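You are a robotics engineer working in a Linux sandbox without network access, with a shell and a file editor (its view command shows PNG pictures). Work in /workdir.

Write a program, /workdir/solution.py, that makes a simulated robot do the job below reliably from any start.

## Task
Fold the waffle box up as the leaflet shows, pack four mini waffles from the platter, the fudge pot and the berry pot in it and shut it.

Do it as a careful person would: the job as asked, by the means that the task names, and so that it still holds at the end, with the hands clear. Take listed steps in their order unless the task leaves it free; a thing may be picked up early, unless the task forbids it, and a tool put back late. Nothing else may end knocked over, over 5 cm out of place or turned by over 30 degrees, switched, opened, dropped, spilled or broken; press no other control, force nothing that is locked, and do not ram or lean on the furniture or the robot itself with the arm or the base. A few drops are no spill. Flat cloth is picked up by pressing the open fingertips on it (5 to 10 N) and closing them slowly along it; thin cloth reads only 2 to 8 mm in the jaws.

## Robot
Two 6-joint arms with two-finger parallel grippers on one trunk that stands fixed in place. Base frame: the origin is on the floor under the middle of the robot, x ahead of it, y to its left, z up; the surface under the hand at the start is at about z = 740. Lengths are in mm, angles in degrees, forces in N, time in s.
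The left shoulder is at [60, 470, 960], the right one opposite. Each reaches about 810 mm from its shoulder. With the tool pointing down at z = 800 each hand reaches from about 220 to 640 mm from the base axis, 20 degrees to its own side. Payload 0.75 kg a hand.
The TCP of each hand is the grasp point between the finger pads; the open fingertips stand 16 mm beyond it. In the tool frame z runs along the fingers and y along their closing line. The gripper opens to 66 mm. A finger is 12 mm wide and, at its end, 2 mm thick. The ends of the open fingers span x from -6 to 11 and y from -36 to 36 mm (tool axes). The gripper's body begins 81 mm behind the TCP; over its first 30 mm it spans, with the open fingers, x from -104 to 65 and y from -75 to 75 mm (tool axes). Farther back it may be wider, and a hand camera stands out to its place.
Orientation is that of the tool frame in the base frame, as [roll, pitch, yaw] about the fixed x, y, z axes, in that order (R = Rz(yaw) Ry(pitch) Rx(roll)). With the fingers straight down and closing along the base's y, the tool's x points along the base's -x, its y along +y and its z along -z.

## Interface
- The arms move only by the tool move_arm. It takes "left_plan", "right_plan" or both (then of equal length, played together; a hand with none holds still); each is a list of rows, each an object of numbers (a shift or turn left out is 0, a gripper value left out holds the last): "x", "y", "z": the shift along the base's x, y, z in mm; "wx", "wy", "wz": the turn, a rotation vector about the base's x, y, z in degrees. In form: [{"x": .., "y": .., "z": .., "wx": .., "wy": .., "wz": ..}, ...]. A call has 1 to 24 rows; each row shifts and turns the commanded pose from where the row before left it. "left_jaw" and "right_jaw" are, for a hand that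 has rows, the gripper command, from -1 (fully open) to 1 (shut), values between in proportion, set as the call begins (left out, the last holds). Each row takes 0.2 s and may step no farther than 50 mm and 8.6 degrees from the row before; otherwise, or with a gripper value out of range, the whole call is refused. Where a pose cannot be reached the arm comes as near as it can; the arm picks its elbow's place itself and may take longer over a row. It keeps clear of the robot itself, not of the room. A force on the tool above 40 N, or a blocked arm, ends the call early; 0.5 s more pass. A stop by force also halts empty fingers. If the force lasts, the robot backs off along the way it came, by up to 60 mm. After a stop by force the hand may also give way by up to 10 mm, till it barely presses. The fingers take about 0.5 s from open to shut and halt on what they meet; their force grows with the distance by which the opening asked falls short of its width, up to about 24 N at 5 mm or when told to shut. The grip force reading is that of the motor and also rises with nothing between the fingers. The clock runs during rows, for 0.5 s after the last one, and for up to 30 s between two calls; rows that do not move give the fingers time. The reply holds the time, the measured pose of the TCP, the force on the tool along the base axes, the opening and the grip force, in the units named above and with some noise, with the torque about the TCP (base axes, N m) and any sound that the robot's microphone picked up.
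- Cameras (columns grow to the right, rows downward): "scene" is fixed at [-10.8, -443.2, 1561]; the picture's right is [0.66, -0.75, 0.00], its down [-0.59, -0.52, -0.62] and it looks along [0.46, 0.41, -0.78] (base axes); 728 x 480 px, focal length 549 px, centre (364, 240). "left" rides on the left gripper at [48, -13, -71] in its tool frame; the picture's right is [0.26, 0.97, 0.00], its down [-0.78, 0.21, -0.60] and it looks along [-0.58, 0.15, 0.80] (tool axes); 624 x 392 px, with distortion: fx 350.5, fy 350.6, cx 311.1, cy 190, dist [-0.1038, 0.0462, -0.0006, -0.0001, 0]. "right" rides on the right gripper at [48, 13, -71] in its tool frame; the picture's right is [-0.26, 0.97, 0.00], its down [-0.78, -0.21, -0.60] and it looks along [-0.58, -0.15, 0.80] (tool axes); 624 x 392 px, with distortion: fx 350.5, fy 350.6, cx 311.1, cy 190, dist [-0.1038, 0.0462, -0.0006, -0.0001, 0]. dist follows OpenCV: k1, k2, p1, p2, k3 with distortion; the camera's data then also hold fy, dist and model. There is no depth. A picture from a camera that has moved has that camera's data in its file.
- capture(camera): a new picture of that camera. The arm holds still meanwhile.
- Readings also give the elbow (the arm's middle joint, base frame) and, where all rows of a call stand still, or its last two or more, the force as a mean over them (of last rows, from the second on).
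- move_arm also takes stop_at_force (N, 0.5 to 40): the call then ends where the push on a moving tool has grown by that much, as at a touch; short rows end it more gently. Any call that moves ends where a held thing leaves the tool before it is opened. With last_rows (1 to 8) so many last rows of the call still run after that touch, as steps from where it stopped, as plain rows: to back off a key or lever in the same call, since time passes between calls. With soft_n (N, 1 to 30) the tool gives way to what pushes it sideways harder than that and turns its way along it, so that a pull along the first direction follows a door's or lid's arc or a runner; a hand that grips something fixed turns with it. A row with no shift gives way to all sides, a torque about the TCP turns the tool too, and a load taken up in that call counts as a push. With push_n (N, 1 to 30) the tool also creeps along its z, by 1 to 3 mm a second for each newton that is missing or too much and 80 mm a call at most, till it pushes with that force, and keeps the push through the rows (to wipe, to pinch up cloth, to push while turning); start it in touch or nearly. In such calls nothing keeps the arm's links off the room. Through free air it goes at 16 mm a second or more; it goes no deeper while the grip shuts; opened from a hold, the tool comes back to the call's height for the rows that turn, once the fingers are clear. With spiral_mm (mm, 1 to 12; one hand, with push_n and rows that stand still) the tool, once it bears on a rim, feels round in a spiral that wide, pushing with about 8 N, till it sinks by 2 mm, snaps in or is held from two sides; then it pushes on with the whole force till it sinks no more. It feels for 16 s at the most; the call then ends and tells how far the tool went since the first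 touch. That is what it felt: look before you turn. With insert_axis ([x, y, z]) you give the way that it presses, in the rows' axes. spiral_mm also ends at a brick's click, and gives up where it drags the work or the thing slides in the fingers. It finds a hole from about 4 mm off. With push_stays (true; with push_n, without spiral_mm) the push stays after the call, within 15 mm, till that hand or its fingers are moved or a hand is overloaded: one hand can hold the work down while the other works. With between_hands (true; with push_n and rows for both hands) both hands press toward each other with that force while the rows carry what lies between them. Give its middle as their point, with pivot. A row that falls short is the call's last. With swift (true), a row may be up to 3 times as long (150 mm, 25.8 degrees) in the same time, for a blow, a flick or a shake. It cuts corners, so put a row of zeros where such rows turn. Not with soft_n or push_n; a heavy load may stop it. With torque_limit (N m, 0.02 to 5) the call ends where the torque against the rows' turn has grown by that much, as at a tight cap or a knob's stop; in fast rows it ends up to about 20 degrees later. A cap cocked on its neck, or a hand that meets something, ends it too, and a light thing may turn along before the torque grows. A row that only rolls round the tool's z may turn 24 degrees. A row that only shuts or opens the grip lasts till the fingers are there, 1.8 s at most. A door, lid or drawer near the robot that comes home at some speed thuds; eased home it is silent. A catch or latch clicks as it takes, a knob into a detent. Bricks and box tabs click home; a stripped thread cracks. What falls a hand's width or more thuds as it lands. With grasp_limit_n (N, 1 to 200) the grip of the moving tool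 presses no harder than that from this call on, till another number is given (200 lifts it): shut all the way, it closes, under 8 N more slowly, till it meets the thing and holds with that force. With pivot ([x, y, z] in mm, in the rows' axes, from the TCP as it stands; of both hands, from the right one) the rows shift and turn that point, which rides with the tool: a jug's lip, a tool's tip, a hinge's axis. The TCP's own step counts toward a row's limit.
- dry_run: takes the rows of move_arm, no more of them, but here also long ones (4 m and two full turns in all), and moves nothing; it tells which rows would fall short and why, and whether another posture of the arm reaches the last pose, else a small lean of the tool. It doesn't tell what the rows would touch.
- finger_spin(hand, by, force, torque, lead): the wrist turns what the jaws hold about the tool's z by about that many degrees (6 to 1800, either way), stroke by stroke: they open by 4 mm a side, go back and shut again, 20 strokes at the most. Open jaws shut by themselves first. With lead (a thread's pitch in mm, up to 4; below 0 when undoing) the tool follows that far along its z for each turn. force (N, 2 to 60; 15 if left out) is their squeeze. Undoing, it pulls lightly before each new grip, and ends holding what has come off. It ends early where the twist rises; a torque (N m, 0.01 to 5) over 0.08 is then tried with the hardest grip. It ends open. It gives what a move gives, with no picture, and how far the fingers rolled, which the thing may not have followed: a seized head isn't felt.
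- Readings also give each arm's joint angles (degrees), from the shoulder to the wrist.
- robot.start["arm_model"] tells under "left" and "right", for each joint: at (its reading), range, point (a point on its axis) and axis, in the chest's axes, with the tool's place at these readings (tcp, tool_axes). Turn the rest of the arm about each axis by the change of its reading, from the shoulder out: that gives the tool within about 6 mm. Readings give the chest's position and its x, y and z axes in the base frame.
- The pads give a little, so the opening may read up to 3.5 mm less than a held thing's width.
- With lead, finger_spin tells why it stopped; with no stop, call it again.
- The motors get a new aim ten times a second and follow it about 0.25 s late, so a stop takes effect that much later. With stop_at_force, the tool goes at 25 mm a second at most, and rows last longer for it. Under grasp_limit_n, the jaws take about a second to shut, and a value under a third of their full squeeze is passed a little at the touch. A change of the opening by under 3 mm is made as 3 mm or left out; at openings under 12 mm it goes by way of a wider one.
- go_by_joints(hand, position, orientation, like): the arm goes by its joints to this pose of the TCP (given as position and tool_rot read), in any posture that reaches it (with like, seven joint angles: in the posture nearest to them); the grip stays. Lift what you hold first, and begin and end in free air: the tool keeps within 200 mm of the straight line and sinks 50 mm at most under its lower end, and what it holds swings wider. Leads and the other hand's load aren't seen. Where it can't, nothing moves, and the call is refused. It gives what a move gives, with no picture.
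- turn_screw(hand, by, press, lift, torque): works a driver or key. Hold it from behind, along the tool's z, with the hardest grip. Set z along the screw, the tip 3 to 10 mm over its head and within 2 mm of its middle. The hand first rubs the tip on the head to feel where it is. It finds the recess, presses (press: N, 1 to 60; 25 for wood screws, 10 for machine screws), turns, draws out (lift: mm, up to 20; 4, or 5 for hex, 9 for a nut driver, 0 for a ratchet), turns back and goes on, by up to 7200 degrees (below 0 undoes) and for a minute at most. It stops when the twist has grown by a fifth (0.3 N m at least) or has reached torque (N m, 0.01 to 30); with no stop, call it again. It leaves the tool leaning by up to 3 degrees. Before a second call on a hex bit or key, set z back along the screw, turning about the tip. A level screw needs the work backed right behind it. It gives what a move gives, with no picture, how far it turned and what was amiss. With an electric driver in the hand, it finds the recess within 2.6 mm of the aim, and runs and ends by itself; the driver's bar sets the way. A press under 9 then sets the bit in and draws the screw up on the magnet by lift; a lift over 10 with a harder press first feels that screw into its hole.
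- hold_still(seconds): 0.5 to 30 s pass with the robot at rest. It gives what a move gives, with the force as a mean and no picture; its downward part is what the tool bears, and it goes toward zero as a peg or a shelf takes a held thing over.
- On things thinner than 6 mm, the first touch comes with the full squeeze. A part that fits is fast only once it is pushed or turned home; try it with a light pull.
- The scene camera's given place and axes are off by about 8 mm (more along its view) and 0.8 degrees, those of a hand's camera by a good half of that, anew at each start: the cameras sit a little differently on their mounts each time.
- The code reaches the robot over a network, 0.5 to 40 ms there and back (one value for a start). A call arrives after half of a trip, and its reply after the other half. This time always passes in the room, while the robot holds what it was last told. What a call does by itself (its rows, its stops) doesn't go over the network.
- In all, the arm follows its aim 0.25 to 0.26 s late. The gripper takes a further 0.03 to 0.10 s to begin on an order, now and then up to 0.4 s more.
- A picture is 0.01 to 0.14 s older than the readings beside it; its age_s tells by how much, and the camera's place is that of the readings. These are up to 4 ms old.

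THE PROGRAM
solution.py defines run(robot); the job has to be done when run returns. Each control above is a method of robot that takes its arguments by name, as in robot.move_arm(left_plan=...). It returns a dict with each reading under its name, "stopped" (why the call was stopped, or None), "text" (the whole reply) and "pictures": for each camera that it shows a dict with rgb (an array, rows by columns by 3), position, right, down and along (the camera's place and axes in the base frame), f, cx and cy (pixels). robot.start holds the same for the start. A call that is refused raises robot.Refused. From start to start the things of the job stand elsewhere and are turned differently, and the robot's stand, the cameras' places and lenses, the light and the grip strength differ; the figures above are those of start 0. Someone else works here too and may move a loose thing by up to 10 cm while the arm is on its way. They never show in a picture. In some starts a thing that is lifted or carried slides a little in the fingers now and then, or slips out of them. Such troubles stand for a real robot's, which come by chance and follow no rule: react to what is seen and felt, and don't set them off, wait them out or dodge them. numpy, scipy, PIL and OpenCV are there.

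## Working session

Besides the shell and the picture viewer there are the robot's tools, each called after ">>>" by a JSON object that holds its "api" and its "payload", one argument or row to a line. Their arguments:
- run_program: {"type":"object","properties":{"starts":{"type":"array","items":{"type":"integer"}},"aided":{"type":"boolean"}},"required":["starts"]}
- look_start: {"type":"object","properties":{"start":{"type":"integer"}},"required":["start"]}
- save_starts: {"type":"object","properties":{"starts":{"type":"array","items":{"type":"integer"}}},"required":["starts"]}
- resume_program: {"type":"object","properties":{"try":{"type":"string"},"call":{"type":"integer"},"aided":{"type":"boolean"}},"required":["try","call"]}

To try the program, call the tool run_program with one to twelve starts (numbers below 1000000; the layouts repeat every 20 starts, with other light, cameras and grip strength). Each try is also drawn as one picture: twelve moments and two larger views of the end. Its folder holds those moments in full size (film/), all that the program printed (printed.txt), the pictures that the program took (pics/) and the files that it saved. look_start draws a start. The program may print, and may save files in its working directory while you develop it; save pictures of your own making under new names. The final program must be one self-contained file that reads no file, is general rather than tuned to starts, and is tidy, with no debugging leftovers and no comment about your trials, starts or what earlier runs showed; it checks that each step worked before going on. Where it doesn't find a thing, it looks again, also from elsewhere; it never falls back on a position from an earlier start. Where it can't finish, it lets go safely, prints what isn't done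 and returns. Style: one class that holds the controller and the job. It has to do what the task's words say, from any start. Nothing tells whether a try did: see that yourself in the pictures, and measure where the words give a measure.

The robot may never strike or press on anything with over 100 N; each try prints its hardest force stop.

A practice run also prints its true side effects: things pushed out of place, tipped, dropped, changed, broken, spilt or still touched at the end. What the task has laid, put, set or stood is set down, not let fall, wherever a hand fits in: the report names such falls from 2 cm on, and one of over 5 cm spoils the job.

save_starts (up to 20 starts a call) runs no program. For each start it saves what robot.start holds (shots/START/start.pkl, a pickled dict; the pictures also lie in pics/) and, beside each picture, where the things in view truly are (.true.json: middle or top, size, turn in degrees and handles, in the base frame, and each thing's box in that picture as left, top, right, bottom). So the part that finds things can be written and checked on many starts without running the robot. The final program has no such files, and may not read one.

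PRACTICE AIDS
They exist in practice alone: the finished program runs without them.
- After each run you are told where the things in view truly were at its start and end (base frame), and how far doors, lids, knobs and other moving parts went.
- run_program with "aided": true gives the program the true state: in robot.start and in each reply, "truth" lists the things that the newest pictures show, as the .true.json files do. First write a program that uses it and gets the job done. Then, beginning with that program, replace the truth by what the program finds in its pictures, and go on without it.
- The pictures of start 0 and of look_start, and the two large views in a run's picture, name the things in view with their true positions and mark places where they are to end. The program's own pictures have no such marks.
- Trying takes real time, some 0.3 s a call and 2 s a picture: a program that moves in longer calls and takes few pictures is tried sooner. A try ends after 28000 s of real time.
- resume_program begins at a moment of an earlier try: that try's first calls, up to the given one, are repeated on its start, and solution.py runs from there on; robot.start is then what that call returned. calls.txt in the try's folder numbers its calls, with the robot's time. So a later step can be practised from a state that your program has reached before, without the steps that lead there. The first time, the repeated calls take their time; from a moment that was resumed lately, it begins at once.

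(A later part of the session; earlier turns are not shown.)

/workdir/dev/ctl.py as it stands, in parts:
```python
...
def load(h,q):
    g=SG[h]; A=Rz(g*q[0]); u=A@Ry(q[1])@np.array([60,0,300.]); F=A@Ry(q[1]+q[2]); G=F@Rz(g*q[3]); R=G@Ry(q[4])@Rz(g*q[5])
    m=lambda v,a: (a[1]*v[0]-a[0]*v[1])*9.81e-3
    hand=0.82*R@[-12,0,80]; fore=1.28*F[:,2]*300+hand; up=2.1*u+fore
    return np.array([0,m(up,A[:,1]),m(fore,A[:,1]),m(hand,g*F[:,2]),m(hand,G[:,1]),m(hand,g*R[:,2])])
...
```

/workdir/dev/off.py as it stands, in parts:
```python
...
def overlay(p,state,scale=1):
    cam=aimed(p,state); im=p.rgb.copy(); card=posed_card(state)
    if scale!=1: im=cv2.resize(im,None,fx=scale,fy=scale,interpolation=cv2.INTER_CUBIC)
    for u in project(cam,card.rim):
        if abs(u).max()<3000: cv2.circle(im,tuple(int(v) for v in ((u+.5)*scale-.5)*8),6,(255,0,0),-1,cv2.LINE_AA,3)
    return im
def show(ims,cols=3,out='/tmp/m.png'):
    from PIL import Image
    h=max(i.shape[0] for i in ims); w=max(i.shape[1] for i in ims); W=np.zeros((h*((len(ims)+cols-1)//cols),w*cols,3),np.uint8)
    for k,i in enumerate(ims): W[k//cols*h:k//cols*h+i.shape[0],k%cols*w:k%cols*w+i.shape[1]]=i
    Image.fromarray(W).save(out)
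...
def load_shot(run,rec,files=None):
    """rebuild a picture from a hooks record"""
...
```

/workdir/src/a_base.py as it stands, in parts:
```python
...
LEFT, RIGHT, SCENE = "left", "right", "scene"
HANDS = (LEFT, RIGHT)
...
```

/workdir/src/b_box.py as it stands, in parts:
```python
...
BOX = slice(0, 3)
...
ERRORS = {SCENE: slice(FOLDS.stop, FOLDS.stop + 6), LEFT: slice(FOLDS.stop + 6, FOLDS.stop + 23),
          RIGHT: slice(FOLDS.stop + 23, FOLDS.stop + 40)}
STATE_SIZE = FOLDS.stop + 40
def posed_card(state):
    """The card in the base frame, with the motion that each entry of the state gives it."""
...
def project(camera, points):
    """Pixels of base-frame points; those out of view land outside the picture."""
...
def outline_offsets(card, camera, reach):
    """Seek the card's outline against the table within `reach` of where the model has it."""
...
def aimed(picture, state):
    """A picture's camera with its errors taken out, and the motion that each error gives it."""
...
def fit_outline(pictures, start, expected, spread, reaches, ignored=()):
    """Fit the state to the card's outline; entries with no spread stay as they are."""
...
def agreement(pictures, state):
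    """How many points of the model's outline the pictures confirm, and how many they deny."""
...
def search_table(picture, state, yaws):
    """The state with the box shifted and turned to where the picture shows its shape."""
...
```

```bash
cd /workdir && cat src/f_fold.py src/h_run.py
```

```text
    # -------------------------------------------------------------------- moving the box

    def drag_blank(self, goal):
        """Slide the open blank over the table under the fingertips of both hands."""
        grips = {LEFT: (vec(-30, 190, 0), -45, 10), RIGHT: (vec(-30, -110, 0), 50, 25)}

        def poses(frame, height):
            return {hand: [placed((place + height * Z, leaning(azimuth - frame[2], tilt),
                                   vec(7, 0, 16)), frame)]
                    for hand, (place, azimuth, tilt) in grips.items()}

        for _ in range(4):
            if self.is_at(goal, 10, 3):
                return
            for hand, (place, azimuth, tilt) in grips.items():
                self.swing(hand, (place + 80 * Z, leaning(azimuth - self.box[2], tilt), TIP), gap=SHUT)
            self.look()
            start, end = self.box, self.box + 1.1 * (goal - self.box)
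            self.follow(poses(start, 12))
            self.follow(poses(start, 4), speed=4)
            self.follow(poses(start, 4), pushes=dict.fromkeys(HANDS, -10 * Z), rows=3)
            pulls = {hand: 4.5 * unit(poses(end, 4)[hand][0][0] - poses(start, 4)[hand][0][0]) - 10 * Z
                     for hand in HANDS}
            self.follow(poses(start, 4), pushes=pulls, rows=2)
            way = [poses(frame, 4) for frame in steps(start, end, 4)]
            self.follow({hand: [step[hand][0] for step in way] for hand in HANDS}, speed=10)
            self.follow(poses(end, 4), pushes=dict.fromkeys(HANDS, 0 * Z), rows=2)
            self.follow(poses(end, 80), gaps=dict.fromkeys(HANDS, OPEN))
            self.state[BOX] = goal
            self.park(RIGHT)
            self.look(LEFT)
        raise RuntimeError("the blank does not come to its place")

    def carry(self, hand, pose, start, goal):
        """Slide the box over the table by a wall that the hand holds."""
        self.follow({hand: [placed(pose, frame) for frame in steps(start, goal, 5)]},
                    speed=12, spin=3, pushes={hand: 0 * Z})
        self.state[BOX] += goal - start

    def clamp(self, hand, thickness=2):
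        """Shut the jaws on card and make sure that it is between them."""
        self.move(hand, gap=SHUT, grip=FULL_GRIP, rows=5)
        self.check_hold(hand, thickness)

    def check_hold(self, hand, thickness=2):
        if not 0.5 * thickness < self.gap(hand) < thickness + 3:
            raise RuntimeError(f"the {hand} hand does not hold the card")

    def hold_floor(self):
        """Press the box's floor onto the table with the left hand's open fingers."""
        def pose(height):
            return vec(0, 58, height), leaning(-90, 37, 180), vec(-6, 0, 16)

        self.approach(LEFT, pose(68), OPEN)
        self.move(LEFT, pose(11))
        self.move(LEFT, pose(3), speed=4)
        self.move(LEFT, push=-20 * Z, rows=4)

    def lift_off(self, hand, height=70):
        self.move(hand, push=0 * Z, rows=2)
        self.shift(hand, height * Z)

    def hold_tray(self):
        """Take the finished front wall in the right hand."""
        self.approach(RIGHT, tray_pose(95), 40)
        self.tray_frame = self.box
        self.move(RIGHT, tray_pose(25))
        self.settle(RIGHT)
        self.clamp(RIGHT, 8.4)

    def move_tray(self, goal):
        """Slide the held tray to a place and press it onto the table there."""
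        for _ in range(2):
            if not self.is_at(goal, 8, 4):
                self.move(RIGHT, push=0 * Z, rows=2)
                start, self.tray_frame = self.tray_frame, self.tray_frame + goal - self.box
                self.carry(RIGHT, tray_pose(25.5), start, self.tray_frame)
                self.look(LEFT, scans=self.lid_scans())
        self.move(RIGHT, tray_pose(25), frame=self.tray_frame, push=-11 * Z, rows=4)

    def lid_scans(self):
        return {"back wall": (0, 70)} if self.folds["back wall"] > 0 else {}

    def release_tray(self):
        self.move(RIGHT, push=0 * Z, rows=2)
        self.move(RIGHT, gap=32, rows=3)
        self.move(RIGHT, tray_pose(100), frame=self.tray_frame)
        self.tray_frame = None

    # --------------------------------------------------------------------------- folding

    def crease(self, hand, panel, hinge, out, length, angle):
        """Pinch a flat panel, which is too thin to be taken hold of, till it stands at `angle`."""
        for count in range(6):
            if self.folds[panel] < angle:
                self.pinch_up(hand, panel, hinge, out, length, count == 0 and self.folds[panel] < 6)
        if self.folds[panel] < angle - 4:
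            raise RuntimeError(f"the {panel} does not lift off the table")

    def pinch_up(self, hand, panel, hinge, out, length, flat):
        """Press one fingertip down inside a hinge and lift the panel's edge with the other."""
        level, tilt = -2.6, 25 if flat else 37
        inside = 8.5 if flat or length > WALL else 6
        landing = min(inside, 60 - length)

        def pose(height, angle, gap, inside=inside):
            return pinch_pose(hinge, out, inside, height, angle, gap)

        self.move(hand, pose(9, level, OPEN, landing), gap=OPEN)
        self.settle(hand)
        self.move(hand, pose(4.5, level, OPEN, landing), pose(3, level, OPEN), speed=3)
        self.move(hand, push=-18 * Z, rows=4)
        span = inside + length * cos(self.folds[panel])
        self.move(hand, pose(3, level, span), gap=span - 8, grip=10 if flat else 14, rows=5)
        span = self.gap(hand)
        self.move(hand, *[pose(3, angle, span) for angle in steps(level, tilt, 8)], spin=2.5,
                  push=(-16 if flat else -12) * Z)
        if not flat:
            self.wait(8)
        span = min(OPEN, self.gap(hand) + 5)
        self.move(hand, pose(3, tilt - 4, span), pose(3, tilt - 8, span), pose(4, tilt - 8, span),
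                  gap=span, grip=FULL_GRIP, push=0 * Z, spin=4)
        self.move(hand, *[pose(7, angle, OPEN) for angle in np.linspace(tilt - 8, 0, 4)],
                  pose(45, 0, OPEN), gap=OPEN, spin=5)
        self.folds[panel] += 10
        self.look(hand, scans={panel: (0, 60)})

    def take_side(self, hinge, out, angle, bite):
        """Close the upright jaws on the last `bite` mm of a leaning side, which sets it upright.

        The edge sticks to the outer pad, so the hand has to rise with it. Returns how far
        from the hinge the fingertips end."""
        def pose(span, gap):
            slope, radius = atan(bite, span), WALL - np.hypot(bite, span)
            return pinch_pose(hinge, out, 2 * sin(slope) - radius * cos(slope),
                              3 + radius * sin(slope), 0, gap)

        span = bite * cos(angle) / sin(angle)
        wide = min(OPEN, span + 30)
        astride = pose(span, wide if span > 20 else span + 3)
        self.move(LEFT, backed(astride, 45), gap=wide)
        self.move(LEFT, backed(astride, 5))
        self.settle(LEFT)
        self.move(LEFT, astride, speed=3)
        self.move(LEFT, pose(span, span + 3), gap=max(13, span + 5), rows=3)
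        self.move(LEFT, gap=SHUT, grip=10, rows=5)
        self.move(LEFT, *[pose(span, span + 3) for span in steps(span, 0, 6)], rows=2)
        for radius in WALL - bite + vec(1, 4, 7):
            self.move(LEFT, wall_pose(hinge, out, 90, radius), gap=SHUT, grip=FULL_GRIP, rows=3)
            if self.gap(LEFT) < 3.5:
                break
        self.check_hold(LEFT)
        return radius

    def bend_side(self, sx, hinge):
        """Bend a side so far in that it springs back to upright.

        A low side needs a deep bite, and then the gripper's body limits the bend."""
        panel, out = f"{SIDES[sx]} side", sx * X
        angle = self.folds[panel]
        bite, limit = (min(WALL * sin(angle), 27), 135) if angle < 65 else (19, 145)
        radius = self.take_side(hinge, out, angle, bite)

        def pose(fold):
            return wall_pose(hinge, out, fold, radius)

        self.carry(LEFT, pose(90), self.box, FOR_FRONT if sx > 0 else FOR_SIDES)
        self.move(LEFT, *map(pose, steps(90, limit, 7)), push=-5 * Z, spin=4)
        self.check_hold(LEFT)
        self.wait(30 if limit > 140 else 12)
        self.move(LEFT, *map(pose, steps(limit, 88, 7)), push=0 * Z, spin=5)
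        self.move(LEFT, gap=30, rows=3)
        self.move(LEFT, backed(pose(88), 65), gap=44)
        self.folds[panel] = 0.595 * limit
        if limit > 140:
            self.folds.update({f"{SIDES[sx]} {end} ear": -7 for end in ENDS.values()})
        self.look(LEFT, scans={panel: (20, 100)})

    def fold_side(self, sx):
        panel, hinge = f"{SIDES[sx]} side", vec(sx * SIDE_HINGE, 70, 0)
        self.approach(LEFT, pinch_pose(hinge, sx * X, 6, 75, 0, OPEN), OPEN, {panel: (0, 95)})
        self.crease(LEFT, panel, hinge, sx * X, WALL, 27)
        for _ in range(3):
            if 23 <= self.folds[panel] < 84:
                self.bend_side(sx, hinge)
        if self.folds[panel] < 80:
            raise RuntimeError(f"the {panel} does not stand")

    def fold_ear(self, hand, sx, sy):
        """Take an ear from above and turn it so far in that it springs back to square."""
        panel = f"{SIDES[sx]} {ENDS[sy]} ear"

        def pose(angle, height=33):
            return ear_pose(sx, sy, angle, height)

        self.approach(hand, pose(-6, 100), 44, {panel: (-30, 95)})
        start = self.folds[panel]
        if start > 60:
            return
        self.move(hand, pose(start, 70), pose(start))
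        self.settle(hand)
        self.clamp(hand)
        self.move(hand, *map(pose, steps(start, 147, 12)))
        self.check_hold(hand)
        self.wait(30)
        self.move(hand, *map(pose, steps(147, 88, 4)), spin=7)
        self.move(hand, gap=22, rows=3)
        self.move(hand, pose(88, 100))
        self.folds[panel] = 87

    def fold_sides(self):
        self.drag_blank(FOR_SIDES)
        for sx in SIDES:
            self.fold_side(sx)

    def fold_front_ears(self):
        self.hold_floor()
        for sx in (1, -1):
            self.fold_ear(RIGHT, sx, -1)

    def raise_front(self):
        """Crease the top of the front wall, then lift the wall by the card beyond that crease."""
        hinge = -147.6 * Y

        def lifting(wall, top, tilt):
            return profile_pose(on_front_flap(wall, top, 32), 90 + tilt, -33)

        self.approach(RIGHT, pinch_pose(hinge, -Y, 6, 75, 0, OPEN), OPEN, {"wall top": (0, 60)})
        self.crease(RIGHT, "wall top", hinge, -Y, WALL_TOP + INNER_WALL, 20)
        self.move(RIGHT, *[profile_pose(vec(0, y, z), 90 + tilt, -33)
                           for y, z, tilt in ((-200, 60, 15), (-213, 45, 35), (-210, 14, 45))])
        self.move(RIGHT, profile_pose(vec(0, -185, 9), 135, -33), speed=8)
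        for wall, top, tilt in ((0, 42, 45), (20, 44, 45), (45, 44, 45), (70, 44, 42),
                                (89, 44, 35), (90, 65, 30), (90, 85, 22), (90, 100, 15)):
            self.move(RIGHT, lifting(wall, top, tilt), speed=6,
                      push=(1.5 if wall < 80 else 3.5) * heading(90 - wall - top))
        self.wait(15)
        self.move(RIGHT, *[lifting(wall, top, 30) for wall, top in ((85, 85), (75, 70), (60, 60), (45, 55))],
                  push=0 * Z, speed=8)
        self.move(RIGHT, profile_pose(vec(0, -75, 116), 115, 33), profile_pose(vec(0, -145, 116), 115, 33))
        self.folds.update({"front wall": 52, "wall top": 56, "inner wall": 5})
        self.look(RIGHT, scans={"front wall": (0, 90), "wall top": (20, 90)})

    def roll_inner_wall(self):
        """Roll the inner wall over the ears, squeeze it home and click its tabs into the floor."""
        def inner(place, tilt, gap):
            return profile_pose(place, 90 + tilt, gap / 2)

        def outer(y, z, gap):
            return profile_pose(vec(0, y, z), 90, -gap / 2)

        self.move(RIGHT, inner(vec(0, -145, 116), 25, OPEN), inner(vec(0, -140, 82), 25, OPEN), gap=OPEN)
        for wall, top in ((60, 55), (88, 65), (90, 92)):
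            self.move(RIGHT, inner(on_front_flap(wall, top, 45), 25, OPEN), speed=6,
                      push=(1.5 if wall < 80 else 3) * heading(90 - wall - top))
        gap = 51
        self.move(RIGHT, inner(vec(0, -51, 52), 10, gap), gap=gap, rows=4, spin=4)
        for dip in (12, 24, 36, 46, 55, 63, 69):
            place = vec(0, -89.9, 52.4) + (40 + dip / 30) * heading(-dip) + HALF_CARD * heading(90 - dip)
            self.move(RIGHT, inner(place, max(0, 10 - dip / 3), place[1] + 98.5), gap=gap,
                      push=-5 * Z, rows=3, spin=4)
            self.settle(RIGHT, 2, 1)
            gap = place[1] + 98.5
        self.move(RIGHT, outer(-98.5, 10, gap), gap=gap, rows=3)
        self.settle(RIGHT, 1.5, 2)
        self.sounds.clear()
        self.move(RIGHT, outer(-98.2, 10, 10), gap=SHUT, grip=FULL_GRIP, push=0 * Z, rows=3)
        self.move(RIGHT, rows=20)
        for grip in (12, 8, 5, 3, 2):
            self.move(RIGHT, gap=SHUT, grip=grip, rows=8)
        self.move(RIGHT, outer(-98.2, 8, 10), push=-8 * Z, rows=5)
        self.move(RIGHT, gap=33, rows=10)
        self.move(RIGHT, outer(-108, 20, 33), outer(-108, 80, 33), push=0 * Z, grip=FULL_GRIP)

        def on_top(height):
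            return vec(0, -92, height), leaning(90, 0), vec(3.5, 0, 16)

        self.move(RIGHT, on_top(75), on_top(62), gap=OPEN)
        self.settle(RIGHT)
        self.move(RIGHT, on_top(57), speed=3)
        self.move(RIGHT, on_top(55), push=-15 * Z, rows=5)
        self.lift_off(RIGHT, 45)
        if "click" not in self.sounds:
            raise RuntimeError("the tabs did not click")
        self.folds.update({"front wall": 90, "wall top": 86, "inner wall": 94})
        for which in SIDES.values():
            self.folds.update({f"{which} side": 90, f"{which} front ear": 90})
        self.lift_off(LEFT, 90)

    def fold_back_ears(self):
        self.hold_tray()
        self.move(RIGHT, push=-12 * Z, rows=4)
        for sx in SIDES:
            self.fold_ear(LEFT, sx, 1)

    def raise_back_wall(self):
        """Tip the tray so that the flap comes off the table, and raise wall and lid by it."""
        self.swing(LEFT, profile_pose(vec(0, 380, 200), 60), gap=OPEN)
        self.move_tray(FOR_BACK)
        self.swing(LEFT, backed(flap_pose(11.5, 0, 14, 20), 80), gap=OPEN)
        self.move(RIGHT, push=0 * Z, rows=2)
        self.move(RIGHT, tray_pose(25, 15), frame=self.tray_frame, spin=2.5)
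        self.move(LEFT, flap_pose(11.5, 0, 14, 20))
        self.settle(LEFT)
        self.clamp(LEFT)
        tilts = (10, 5, 0)
        self.follow({LEFT: [placed(flap_pose(rise, 0, tilt), self.box) for rise, tilt in zip((20, 28, 36), tilts)],
                     RIGHT: [placed(tray_pose(25, tilt), self.tray_frame) for tilt in tilts]}, spin=3)
        self.move(RIGHT, push=-10 * Z, rows=4)
        self.move(LEFT, *[flap_pose(rise, 0) for rise in steps(36, 97, 8)], spin=5)
        self.check_hold(LEFT)
        self.wait(30)
        self.move(LEFT, *[flap_pose(rise, 0) for rise in steps(97, 40, 6)], spin=5)
        self.move(LEFT, gap=OPEN, rows=3)
        self.move(LEFT, backed(flap_pose(38, 0), 80))
        self.folds["back wall"] = 35
        self.look(LEFT, scans={"back wall": (0, 70), "lid": (-15, 15)})

    def lid_rise(self):
        """The slope of the line from the back hinge to the wings' middle."""
        wall = self.folds["back wall"]
        end = WALL * heading(wall) + 147 * heading(wall + self.folds["lid"])
        return atan(end[2], end[1])

    def fold_wing(self, sx):
        """Take a wing in the air and roll it so far in that it springs back to square."""
        panel = f"{SIDES[sx]} wing"
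        self.approach(LEFT, backed(wing_pose(sx, self.lid_rise(), 0), 85), OPEN,
                      {"back wall": (10, 70), panel: (-20, 100)})
        rise, start = self.lid_rise(), self.folds[panel]
        held = min(rise, 33) if sx > 0 else rise
        self.move(LEFT, backed(wing_pose(sx, rise, start), 70), wing_pose(sx, rise, start))
        self.settle(LEFT)
        self.clamp(LEFT)
        for low, high in ((start, 90), (90, 130), (130, 156)):
            self.move(LEFT, *[wing_pose(sx, held, fold) for fold in steps(low, high, 6)])
        self.check_hold(LEFT)
        self.wait(30)
        self.move(LEFT, *[wing_pose(sx, held, fold) for fold in steps(156, 92, 6)])
        self.move(LEFT, wing_pose(sx, rise, 92), gap=25, rows=3)
        self.move(LEFT, backed(wing_pose(sx, rise, 92), 80))
        self.folds[panel] = 89
        self.swing(LEFT, profile_pose(vec(0, 380, 260), 50), gap=OPEN)
        self.look(LEFT, scans={"back wall": (10, 70), panel: (0, 100), "flap": (-30, 30)})

    def fold_wings(self):
        self.fold_wing(-1)
        self.move_tray(FOR_FLAP)
        self.fold_wing(1)

    def fold_flap(self):
        rise, start = self.lid_rise(), self.folds["flap"]
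        self.move(LEFT, backed(flap_pose(rise, start), 70), flap_pose(rise, start))
        self.settle(LEFT)
        self.clamp(LEFT)
        self.move(LEFT, *[flap_pose(45, fold) for fold in np.linspace(0, 105, 11)], spin=5)
        self.check_hold(LEFT)
        self.wait(15)
        self.move(LEFT, *[flap_pose(45, fold) for fold in steps(105, 62, 5)])
        self.move(LEFT, flap_pose(42, 62), gap=25, rows=3)
        self.move(LEFT, backed(flap_pose(42, 62), 80))
        self.folds["flap"] = 61
        self.park(LEFT)
        self.look(scans={"back wall": (10, 70), "flap": (0, 90)})

    # --------------------------------------------------------------------------- the job

    def begin(self):
        for hand in HANDS:
            self.take_over(hand, self.joints_at(hand, PARKED[hand], BASE))

    def plan(self):
        return [("finding the blank", self.calibrate),
                ("folding the sides up", self.fold_sides),
                ("folding the front ears in", self.fold_front_ears),
                ("raising the front wall", self.raise_front),
                ("rolling the inner wall over", self.roll_inner_wall),
                ("folding the back ears in", self.fold_back_ears),
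                ("raising the back wall", self.raise_back_wall),
                ("folding the wings in", self.fold_wings),
                ("folding the flap in", self.fold_flap)]

    def attempt(self, step):
        step()
        return True
```

```bash
cd /workdir && cat dev/hooks.py dev/build.py dev/off.py dev/v1.py; cat /tmp/tail.py; cat dev/trial.py
```

```text
# ======================================================================= development hooks
import pickle, os, traceback, zlib
np.set_printoptions(precision=1, suppress=True, linewidth=200)
TRUE_NAME = {'near side':'left side','far side':'right side','near front ear':'left front ear','far front ear':'right front ear','near back ear':'left back ear','far back ear':'right back ear','near wing':'left lid wing','far wing':'right lid wing','flap':'lid flap'}
SHORT = {'near side':'N','far side':'F','near front ear':'Nfe','far front ear':'Ffe','near back ear':'Nbe','far back ear':'Fbe','near wing':'Nw','far wing':'Fw','flap':'flap','front wall':'fw','wall top':'top','inner wall':'in','back wall':'bw','lid':'lid'}
class Spy:
    def __init__(c, robot): c._r=robot; c.n=0; c.Refused=robot.Refused; c.start=robot.start; c.truth={}; c.raw=None; c.t=0; c.things=[]
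    def __getattr__(c, k):
        f=getattr(c._r,k)
        def g(**kw):
            c.n+=1
            try: r=f(**kw)
            except c.Refused as e: log('REFUSED',k,str(e)[:150]); raise
            c.t=r.get('t',c.t)
            if k=='capture':
                c.raw=r['pictures'][kw['camera']]; c.things=r.get('truth') or []
                for t in c.things: c.truth[t['name'].replace('waffle box ','')]=t
            if r.get('stopped'): log(f'  #{c.n} STOP',r['stopped'][:80])
            if 'out of reach' in r.get('text',''): log(f'  #{c.n} SHORT',[l[:300] for l in r['text'].splitlines() if 'out of reach' in l])
            if r.get('heard'): log(f'  #{c.n} HEARD',r['heard'])
            return r
        return g
def log(*a,to=('log.txt','trace.txt')):
    for n in to:
        with open(n,'a') as f: print(*a,file=f)
class Dev(WaffleBoxJob):
    def picture(self, name):
        p=super().picture(name); r=self.robot
        rec={k:v for k,v in vars(p).items() if k!='tone'}; rec.update(n=r.n,palette=self.palettes[name],gap=None if name==SCENE else self.gap(name),truth=r.things)
        self.shots.append(rec); return p
    def versus(self):
        T=self.robot.truth; b=T.get('waffle box'); out=''
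        if b: out+='d(%.1f %.1f %.1f|%d)'%(*(self.box-[*b['centre'][:2],b['yaw']]),b['tilt'])
        for n,s in SHORT.items():
            t=T.get(TRUE_NAME.get(n,n),{}).get('now'); e=self.state[FOLD[n]]
            if t is not None and (abs(t-self.told.get(n,0))>2.5 or abs(t-e)>4): out+=f' {s}={t:.0f}/{e:.0f}'; self.told[n]=t
        return out
    def fit_box(self,*a):
        r=super().fit_box(*a); self.fits.append('%d:%d'%r[1:]); return r
    def look(self,*hands,scans=None):
        self.robot.truth={}; self.shots=[]; self.fits=[]; before=(self.state.copy(),dict(self.folds))
        try: return super().look(*hands,scans=scans)
        finally:
            log(f'  #{self.robot.n} t{self.robot.t:.0f} look {"".join(h[0] for h in hands)} (%.0f %.0f %.0f)'%tuple(self.box),self.versus(),*self.fits)
            self.mark(f'n{self.robot.n}')
            with open('looks.pkl','ab') as f: pickle.dump(dict(n=self.robot.n,shots=self.shots,before=before,scans=scans,state=self.state,truth=self.robot.truth),f)
    def peek(self,tag='',cam=SCENE):
        self.robot.truth={}; self.robot.capture(camera=cam); T=self.robot.truth; b=T.get('waffle box')
        log(f'  #{self.robot.n} peek',tag,b and (b['centre'][:2],b['yaw'],b['tilt']),' '.join(f"{s}={T[TRUE_NAME.get(n,n)]['now']:.0f}" for n,s in SHORT.items() if abs(T.get(TRUE_NAME.get(n,n),{}).get('now',0))>2))
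    def calibrate(self):
        self.shots=[]
        try: super().calibrate()
        finally:
            log('  cal',self.versus(),self.error(LEFT),self.error(RIGHT),self.state[ERRORS[SCENE]])
            pickle.dump(self.shots,open(f'cal{self.robot.n}.pkl','wb'))
    def rep(self,hand,tag=''):
        a=linkage(hand,self.true_joints(hand),self.error(hand)); B=turn(-self.box[2]*Z); g=self.gap(hand)
        tips=[B@(a.tcp+a.tool@(TIP+k*g/2*Y)-vec(*self.box[:2],TABLE)) for k in (1,-1)]
        I=lambda v,f='%.1f':','.join(f%x for x in v)
        log(f'    #{self.robot.n}',tag,hand[0],*map(I,tips[:1+(g>9)]),'g',g,'%.0f'%self.reply[hand+'_finger_force'],'F',I(B@self.reply[hand+'_contact_force'],'%.0f'),'lag',I(B@self.lag(hand),'%.0f'),to=['trace.txt'])
    def play(self,paths,*a,**k):
        try: return super().play(paths,*a,**k)
        finally:
            f=[f for f in traceback.extract_stack() if f.name not in('play','follow','move','swing','shift','clamp','settle')][-1]
            for h in paths: self.rep(h,f'{f.name}:{f.lineno}')
            if getattr(self,'trace',None): self.peek(cam=SCENE if self.trace is True else self.trace)
    def check_hold(self,hand,thickness=2):
        log(f'  #{self.robot.n} hold {hand[0]} gap',self.gap(hand),'lag',turn(-self.box[2]*Z)@self.lag(hand)); super().check_hold(hand,thickness)
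    def mark(self,i):
        pickle.dump(({k:v for k,v in vars(self).items() if k not in('robot','shots','reply')},{k:v for k,v in self.reply.items() if k!='pictures'},self.robot.n),open(f'mark{i}.pkl','wb'))
def run(robot):
    job=Dev(Spy(robot)); job.told={}; job.shots=[]; first=0
    if RESUME:
        first=RESUME[1]; d,job.reply,job.robot.n=pickle.load(open(f'/workdir/runs/{RESUME[0]}/mark{first}.pkl','rb')); vars(job).update(d)
    else: job.begin()
    plan=job.plan(); job.trace=None
    if isinstance(first,str):
        job.folds.update({n:job.state[FOLD[n]] for n in CARD.names})
        try: first=trial(job)
        except Exception as e: log(*[f'{f.name}:{f.lineno}' for f in traceback.extract_tb(e.__traceback__)],repr(e)[:90]); print('FAILED',repr(e)[:90]); first=None
        if first is None: job.mark(f'n{job.robot.n}'); job.peek('end'); return
    for i in range(first,min(len(plan),LAST+1)):
        job.mark(i); log(f'== {i} #{job.robot.n} t{job.robot.t:.0f}',plan[i][0])
        try:
            if not job.attempt(plan[i][1]): print('GAVE UP',i,plan[i][0]); log('GAVE UP'); break
        except Exception as e:
            log(*[f'{f.name}:{f.lineno}' for f in traceback.extract_tb(e.__traceback__)],repr(e)[:90]); print('FAILED',i,plan[i][0],repr(e)[:90]); break
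    else: job.mark(i+1); log(f'== {i+1} #{job.robot.n} end'); print('done')
    job.peek('end')
"""build.py final | dev [LAST] [RUN STAGE]"""
import sys,glob
a=sys.argv[1:]
src=''.join(open(f).read() for f in sorted(glob.glob('/workdir/src/[a-h]_*.py')))
if a[0]=='final': src+=open('/workdir/src/z_main.py').read()
else:
    res=(a[2],int(a[3]) if a[3].isdigit() else a[3]) if len(a)>2 else None
    src+=f'RESUME={res!r}; LAST={int(a[1]) if len(a)>1 else 99}\n'+open('/workdir/dev/hooks.py').read()
    if res and isinstance(res[1],str): src+=open('/workdir/dev/trial.py').read()
    if res:
        import pickle; print('resume call',pickle.load(open(f'/workdir/runs/{res[0]}/mark{res[1]}.pkl','rb'))[2])
compile(src,'solution.py','exec'); open('/workdir/solution.py','w').write(src); print(src.count('\n'),'lines')
# offline helpers for the real program
import sys,pickle,json,glob,time
sys.path.insert(0,'/workdir/dev')
import numpy as np
np.set_printoptions(precision=2,suppress=True,linewidth=200)
for f in sorted(glob.glob('/workdir/src/[a-d]_*.py')): exec(compile(open(f).read(),f,'exec'))
def mk(name,raw,joints=None,gap=66,last={}):
    p=SimpleNamespace(name=name,eye=vec(*raw['position']),axes=Rotation.from_matrix(np.column_stack([raw[k] for k in ('right','down','along')])).as_matrix(),focal=vec(raw['f'],raw.get('fy',raw['f'])),centre=vec(raw['cx'],raw['cy']),distortion=vec(*raw.get('dist',(0,)*5)),joints=joints,rgb=raw['rgb'])
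    t=p.tone=tones(raw['rgb'])
    if name!='scene': hide_fingers(p,gap)
    g=palette(p,t)
    if g is not None: last[name]=g
    table,warm=last[name]; p.tone=((t-table)/vec(warm,warm,1)).astype(np.float32); p.warm=warm
    return p
def overlay(p,state,scale=1):
    cam=aimed(p,state); im=p.rgb.copy(); card=posed_card(state)
    if scale!=1: im=cv2.resize(im,None,fx=scale,fy=scale,interpolation=cv2.INTER_CUBIC)
    for u in project(cam,card.rim):
        if abs(u).max()<3000: cv2.circle(im,tuple(int(v) for v in ((u+.5)*scale-.5)*8),6,(255,0,0),-1,cv2.LINE_AA,3)
    return im
def show(ims,cols=3,out='/tmp/m.png'):
    from PIL import Image
    h=max(i.shape[0] for i in ims); w=max(i.shape[1] for i in ims); W=np.zeros((h*((len(ims)+cols-1)//cols),w*cols,3),np.uint8)
    for k,i in enumerate(ims): W[k//cols*h:k//cols*h+i.shape[0],k%cols*w:k%cols*w+i.shape[1]]=i
    Image.fromarray(W).save(out)
from PIL import Image
def load_shot(run,rec,files=None):
    """rebuild a picture from a hooks record"""
    fs=files or sorted(glob.glob(f'/workdir/runs/{run}/pics/*_{rec["name"]}.json'))
    lines=[l.split() for l in open(f'/workdir/runs/{run}/calls.txt')]
    caps=[int(l[0]) for l in lines if l[-1]=='capture' and l[0].isdigit()]
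    allp=[f for f in sorted(glob.glob(f'/workdir/runs/{run}/pics/*.png'),key=lambda f:int(f.split('/')[-1].split('_')[0])) if not f.split('/')[-1].startswith('000_')]
    f=allp[caps.index(rec['n'])-len(caps)]
    assert rec['name'] in f,(f,rec['name'])
    rgb=np.array(Image.open(f).convert('RGB'))
    p=SimpleNamespace(**rec,rgb=rgb,file=f); p.tone=tones(rgb)
    if p.name!='scene': hide_fingers(p,rec['gap'])
    table,warm=rec['palette']; p.tone=((p.tone-table)/vec(warm,warm,1)).astype(np.float32)
    return p
def pickles(f):
    f=open(f,'rb')
    while True:
        try: yield pickle.load(f)
        except EOFError: return
from off import *
def spreads():
    spread = np.zeros(STATE_SIZE)
    spread[BOX], spread[ERRORS[SCENE]] = (30, 30, 10), (8, 8, 12, 0.8, 0.8, 0.8)
    for hand in HANDS: spread[ERRORS[hand]] = [1.5] * 3 + [0.6] * 2 + [1, 0.6, 0.6, 3, 0.7, 2.5] + [4] * 3 + [0.5] * 3
    return spread
def rms(pics,state):
    card=posed_card(state); o=[]
    for p in pics:
        e=outline_offsets(card,aimed(p,state),3); o.append(np.sqrt(np.mean(np.clip(e.offset[e.found],-1.5,1.5)**2)))
    return np.array(o)
def tipdiff(a,b):
    out=[]
    for hand,pose in ((LEFT,pinch_pose(vec(-91,70,0),-X,5,3,0,60)),(LEFT,pinch_pose(vec(91,70,0),X,5,3,0,60)),(RIGHT,pinch_pose(-147*Y,-Y,5,3,0,60)),(RIGHT,ear_pose(-1,-1,90,33)),(LEFT,flap_pose(40,0))):
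        fr=FOR_SIDES; place,axes,tip=placed(pose,fr+a[BOX]-b[BOX]); j=joints_for(hand,place-axes@tip,axes,None,a[ERRORS[hand]])-a[ERRORS[hand]][5:11]
        arm=linkage(hand,j+b[ERRORS[hand]][5:11],b[ERRORS[hand]]); out.append(arm.tcp+arm.tool@tip-placed(pose,fr)[0])
    return np.array(out)
if __name__=='__main__':
  for st in (0,4,7,12):
    run=f'088_start{st}'; recs=pickle.load(open(f'/workdir/runs/{run}/cal35.pkl','rb')); pics=[load_shot(run,r) for r in recs]
    state=pickle.load(open(f'/workdir/runs/{run}/mark1.pkl','rb'))[0]['state']
    b=[t for r in recs for t in r['truth'] if t['name']=='waffle box'][0]
    sp=spreads(); exp=np.zeros(STATE_SIZE); exp[BOX]=state[BOX]
    s1=fit_outline(pics,state,exp,sp,(3,2,2,2))
    exp[BOX]=*b['centre'][:2],b['yaw']; sp[BOX]=.05,.05,.3
    s2=fit_outline(pics,state,exp,sp,(8,6,4,3,2,2,2))
    print(st,'free',rms(pics,s1).mean().round(3),'pinned',rms(pics,s2).mean().round(3),s1[BOX],s2[BOX]); print(rms(pics,s1))
    for s in (s1,s2): print('  ',s[ERRORS[LEFT]].round(1),'\n  ',s[ERRORS[RIGHT]].round(1))
    print(tipdiff(s1,s2).round(1).tolist())
RESUME=None
def run(robot):
    job=Dev(Spy(robot)); job.told={}; job.shots=[]
    job.begin(); job.calibrate(); job.mark(1); job.shots=[]
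    b=job.robot.truth['waffle box']; off=job.box[:2]-b['centre'][:2]
    for x,y,z,az,t in ((330,-330,230,15,0),(420,-400,230,50,0),(430,-380,200,90,0),(400,-300,260,0,-10)):
        job.swing(RIGHT,(vec(x,y,z),leaning(az,t),TIP),BASE,OPEN); job.picture(RIGHT)
    things=[t for t in robot.start['truth'] if 'mini' in t['name'] or 'pot' in t['name']]
    for t in things:
        pot='pot' in t['name']; az=10 if pot else wrap(t['yaw'],90)
        job.swing(RIGHT,(vec(*(t['centre'][:2]+off),120),leaning(az,15),TIP),BASE,OPEN)
        job.swing(RIGHT,backed((vec(*(t['centre'][:2]+off),8+(17 if pot else 11)),leaning(az,15),vec(3.5,0,16)),45),BASE,OPEN); job.picture(RIGHT)
        job.shift(RIGHT,50*Z)
    job.picture(SCENE)
    pickle.dump((job.shots,job.state,off),open('goods.pkl','wb'))
def trial(job):
    job.trace=None
    job.pinch_up(LEFT,'near side',vec(-SIDE_HINGE,70,0),-X,WALL,False)
    job.bend_side(-1,vec(-SIDE_HINGE,70,0))
```

```bash
cd /workdir && cat runs/093_start21/log.txt; cat > dev/w1.py <<'EOF'
from off import *
from v1 import *
run='093_start21'
import os; print(os.listdir(f'/workdir/runs/{run}'))
recs=pickle.load(open(f'/workdir/runs/{run}/cal35.pkl','rb')); pics=[load_shot(run,r) for r in recs]
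b=[t for r in recs for t in r['truth'] if t['name']=='waffle box'][0]; print(b)
spread = np.zeros(STATE_SIZE)
spread[BOX], spread[ERRORS[SCENE]] = (30, 30, 10), (8, 8, 12, 0.8, 0.8, 0.8)
st=np.zeros(STATE_SIZE); st[BOX]=450,50,0
start = search_table(pics[0], st, np.arange(-90, 91, 5))
st = fit_outline(pics[:1], start, start, spread, (15, 10, 6, 4)); print(start[BOX],st[BOX],st[ERRORS[SCENE]])
for hand in HANDS: spread[ERRORS[hand]] = [3] * 3 + [0.6] * 2 + [1, 0.6, 0.6, 3, 0.7, 2.5] + [4] * 3 + [0.5] * 3
expected=np.zeros(STATE_SIZE); expected[BOX]=st[BOX]
state = fit_outline(pics, st, expected, spread, (40, 30, 22, 15, 10, 6, 4, 3, 2, 2))
print(state[BOX],state[ERRORS[LEFT]],state[ERRORS[RIGHT]],sep='\n')
for p in pics: print(p.name,np.round(agreement([p],state)),p.palette)
show([cv2.resize(overlay(p,state),(468,294)) for p in pics],4)
EOF
cd dev && python3 w1.py
```

```text
  cal d(1.3 -2.8 0.5|0) [0. 0. 0. 0. 0. 0. 0. 0. 0. 0. 0. 0. 0. 0. 0. 0. 0.] [0. 0. 0. 0. 0. 0. 0. 0. 0. 0. 0. 0. 0. 0. 0. 0. 0.] [ 0.2 -0.4 -8.3  0.1 -0.   0. ]
['log.txt', 'film', 'calls.txt', 'solution.py', 'cal35.pkl', 'trace.txt', 'printed.txt', 'pics', 'film.png']
{'name': 'waffle box', 'centre': [486.0, 53.0, 741.0], 'size': [183.0, 193.0, 3.0], 'yaw': -7.0, 'tilt': 0, 'foot_top_z': [740.0, 743.0]}
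[490.  45.  -5.] [487.31  50.19  -6.54] [ 0.19 -0.37 -8.29  0.1  -0.04  0.  ]
[477.68  53.3   -6.51]
[ 0.17  1.96 -0.1   0.02 -0.17  0.31  0.45 -0.35 -0.53  2.66  3.62 -0.7   1.43  1.51  0.38 -0.31 -0.17]
[ 0.68 -2.1   2.32  0.3   0.1  -0.7   0.22  0.16  2.74  1.98 -3.02 -4.2  -3.42  9.91 -0.17 -0.   -0.1 ]
scene [264.   6.] (array([-0.17, -0.1 ,  5.12], dtype=float32), np.float64(0.436068557202816))
left [138.   8.] (array([-0.17, -0.06,  5.16], dtype=float32), np.float64(0.4143052101135254))
left [79.  1.] (array([-0.18, -0.07,  5.11], dtype=float32), np.float64(0.4085930585861206))
left [157.   1.] (array([-0.2 , -0.1 ,  5.13], dtype=float32), np.float64(0.41497108340263367))
left [131.   3.] (array([-0.22, -0.1 ,  5.06], dtype=float32), np.float64(0.45972350984811783))
left [85. 21.] (array([-0.24, -0.11,  4.98], dtype=float32), np.float64(0.45838111639022827))
left [86.  6.] (array([-0.18, -0.08,  5.16], dtype=float32), np.float64(0.42573386430740356))
left [85.  2.] (array([-0.18, -0.07,  5.23], dtype=float32), np.float64(0.4110967367887497))
right [167.   1.] (array([-0.12, -0.05,  5.12], dtype=float32), np.float64(0.35361768305301666))
right [222.   3.] (array([-0.13, -0.06,  5.17], dtype=float32), np.float64(0.37344328314065933))
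right [133.   2.] (array([-0.15, -0.06,  5.08], dtype=float32), np.float64(0.4121219664812088))
right [112.   3.] (array([-0.19, -0.09,  5.07], dtype=float32), np.float64(0.4329581558704376))
right [42.  1.] (array([-0.22, -0.1 ,  4.98], dtype=float32), np.float64(0.4491117596626282))
right [66. 28.] (array([-0.19, -0.09,  5.08], dtype=float32), np.float64(0.44380318373441696))
right [150.   6.] (array([-0.17, -0.08,  5.04], dtype=float32), np.float64(0.43150410056114197))
```

View /tmp/m.png

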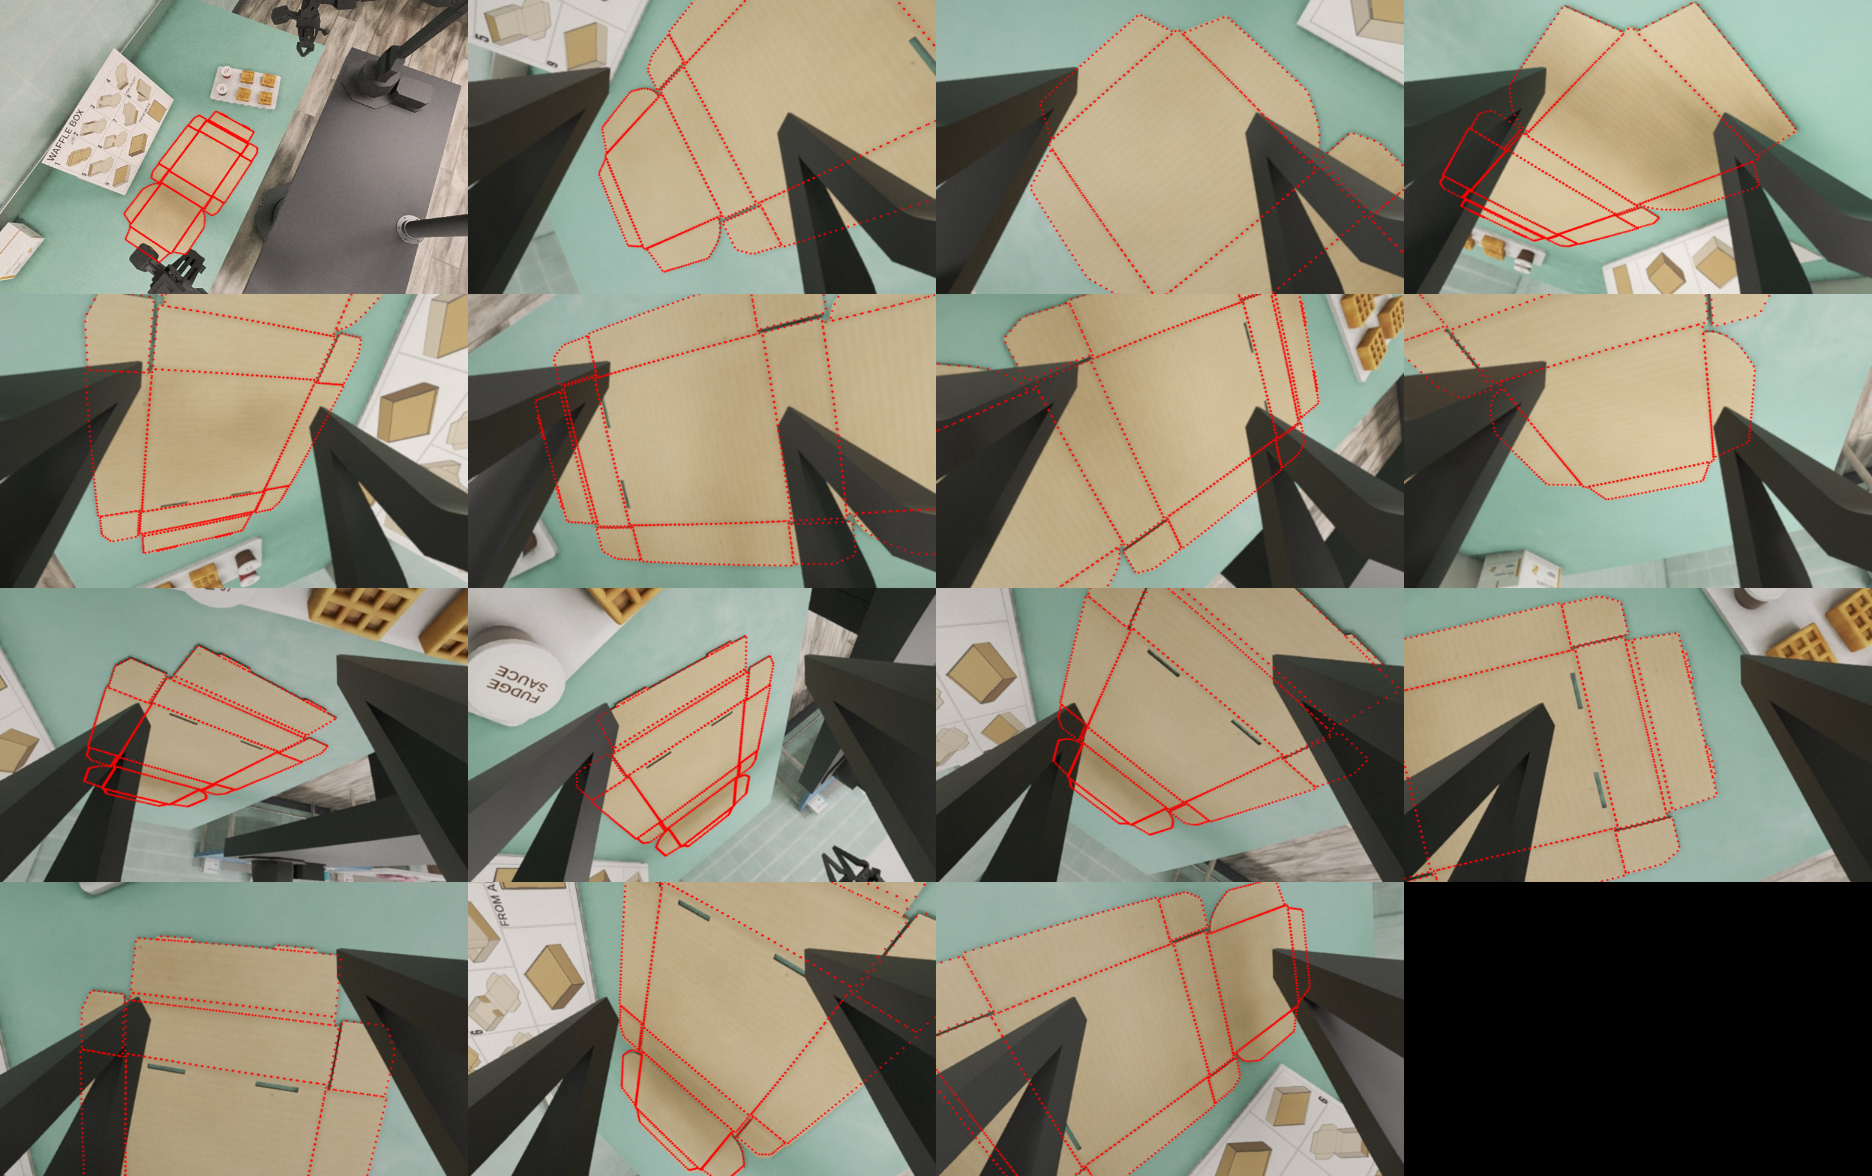

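```bash
cd /workdir/dev && cat >> w1.py <<'EOF'
print(rms(pics,state))
def dbg(p,state,scale=1.5):
    cam=aimed(p,state); e=outline_offsets(posed_card(state),cam,3); im=cv2.resize(p.rgb,None,fx=scale,fy=scale)
    for u,f,o,w,nz in zip(project(cam,e.points),e.found,e.offset,e.wrong,e.noise):
        c=(255,0,255) if w else (0,0,0) if not f else (0,255,0) if abs(o)<1.5*nz else (255,0,0) if o>0 else (0,0,255)
        cv2.circle(im,tuple(int(v) for v in (u+.5)*scale),2,c,-1)
    return im
s2=fit_outline(pics,state,expected,spread,(6,4,3,2,2,2,2,2,2,2)); print(rms(pics,s2),s2[BOX],s2[ERRORS[LEFT]],s2[ERRORS[RIGHT]],sep='\n')
sp=spread.copy()
for hand in HANDS: sp[ERRORS[hand]] = [3] * 3 + [0.6] * 2 + [1.5, 1.5, 1.5, 3, 3, 3] + [4] * 3 + [0.5] * 3
s3=fit_outline(pics,st,expected,sp,(40, 30, 22, 15, 10, 6, 4, 3, 2, 2,2,2)); print(rms(pics,s3),s3[BOX],s3[ERRORS[LEFT]],s3[ERRORS[RIGHT]],sep='\n')
show([dbg(pics[i],state) for i in (5,13)],2)
EOF
python3 w1.py | tail -9
```

```text
[0.4  0.26 0.26 0.29 0.3  0.47 0.26 0.31 0.27 0.38 0.47 0.21 0.21 1.16 0.2 ]
[0.4  0.26 0.26 0.28 0.31 0.47 0.26 0.3  0.26 0.36 0.33 0.21 0.23 1.13 0.2 ]
[477.83  53.65  -6.51]
[ 0.31  2.3  -0.08  0.01 -0.17  0.31  0.45 -0.34 -0.53  2.66  3.61 -0.67  1.44  1.56  0.38 -0.31 -0.17]
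[ 0.65 -2.5   2.37  0.36 -0.05 -0.63  0.42  0.09  2.73  1.92 -2.96 -4.29 -3.34  9.81 -0.2   0.   -0.1 ]
[0.4  0.3  0.26 0.3  0.31 0.43 0.26 0.3  0.32 0.44 1.16 0.26 0.33 0.67 0.35]
[477.98  52.39  -6.5 ]
[ 0.44  0.77 -0.55 -0.02 -0.13  0.27  0.46 -0.42 -0.56  2.76  3.61 -0.65  1.58  1.22  0.39 -0.3  -0.12]
[ 0.43 -0.82  1.79  0.13  0.16 -0.88  0.12  0.08  2.79  2.19 -3.21 -3.72 -3.32  9.2  -0.14 -0.01 -0.07]
```

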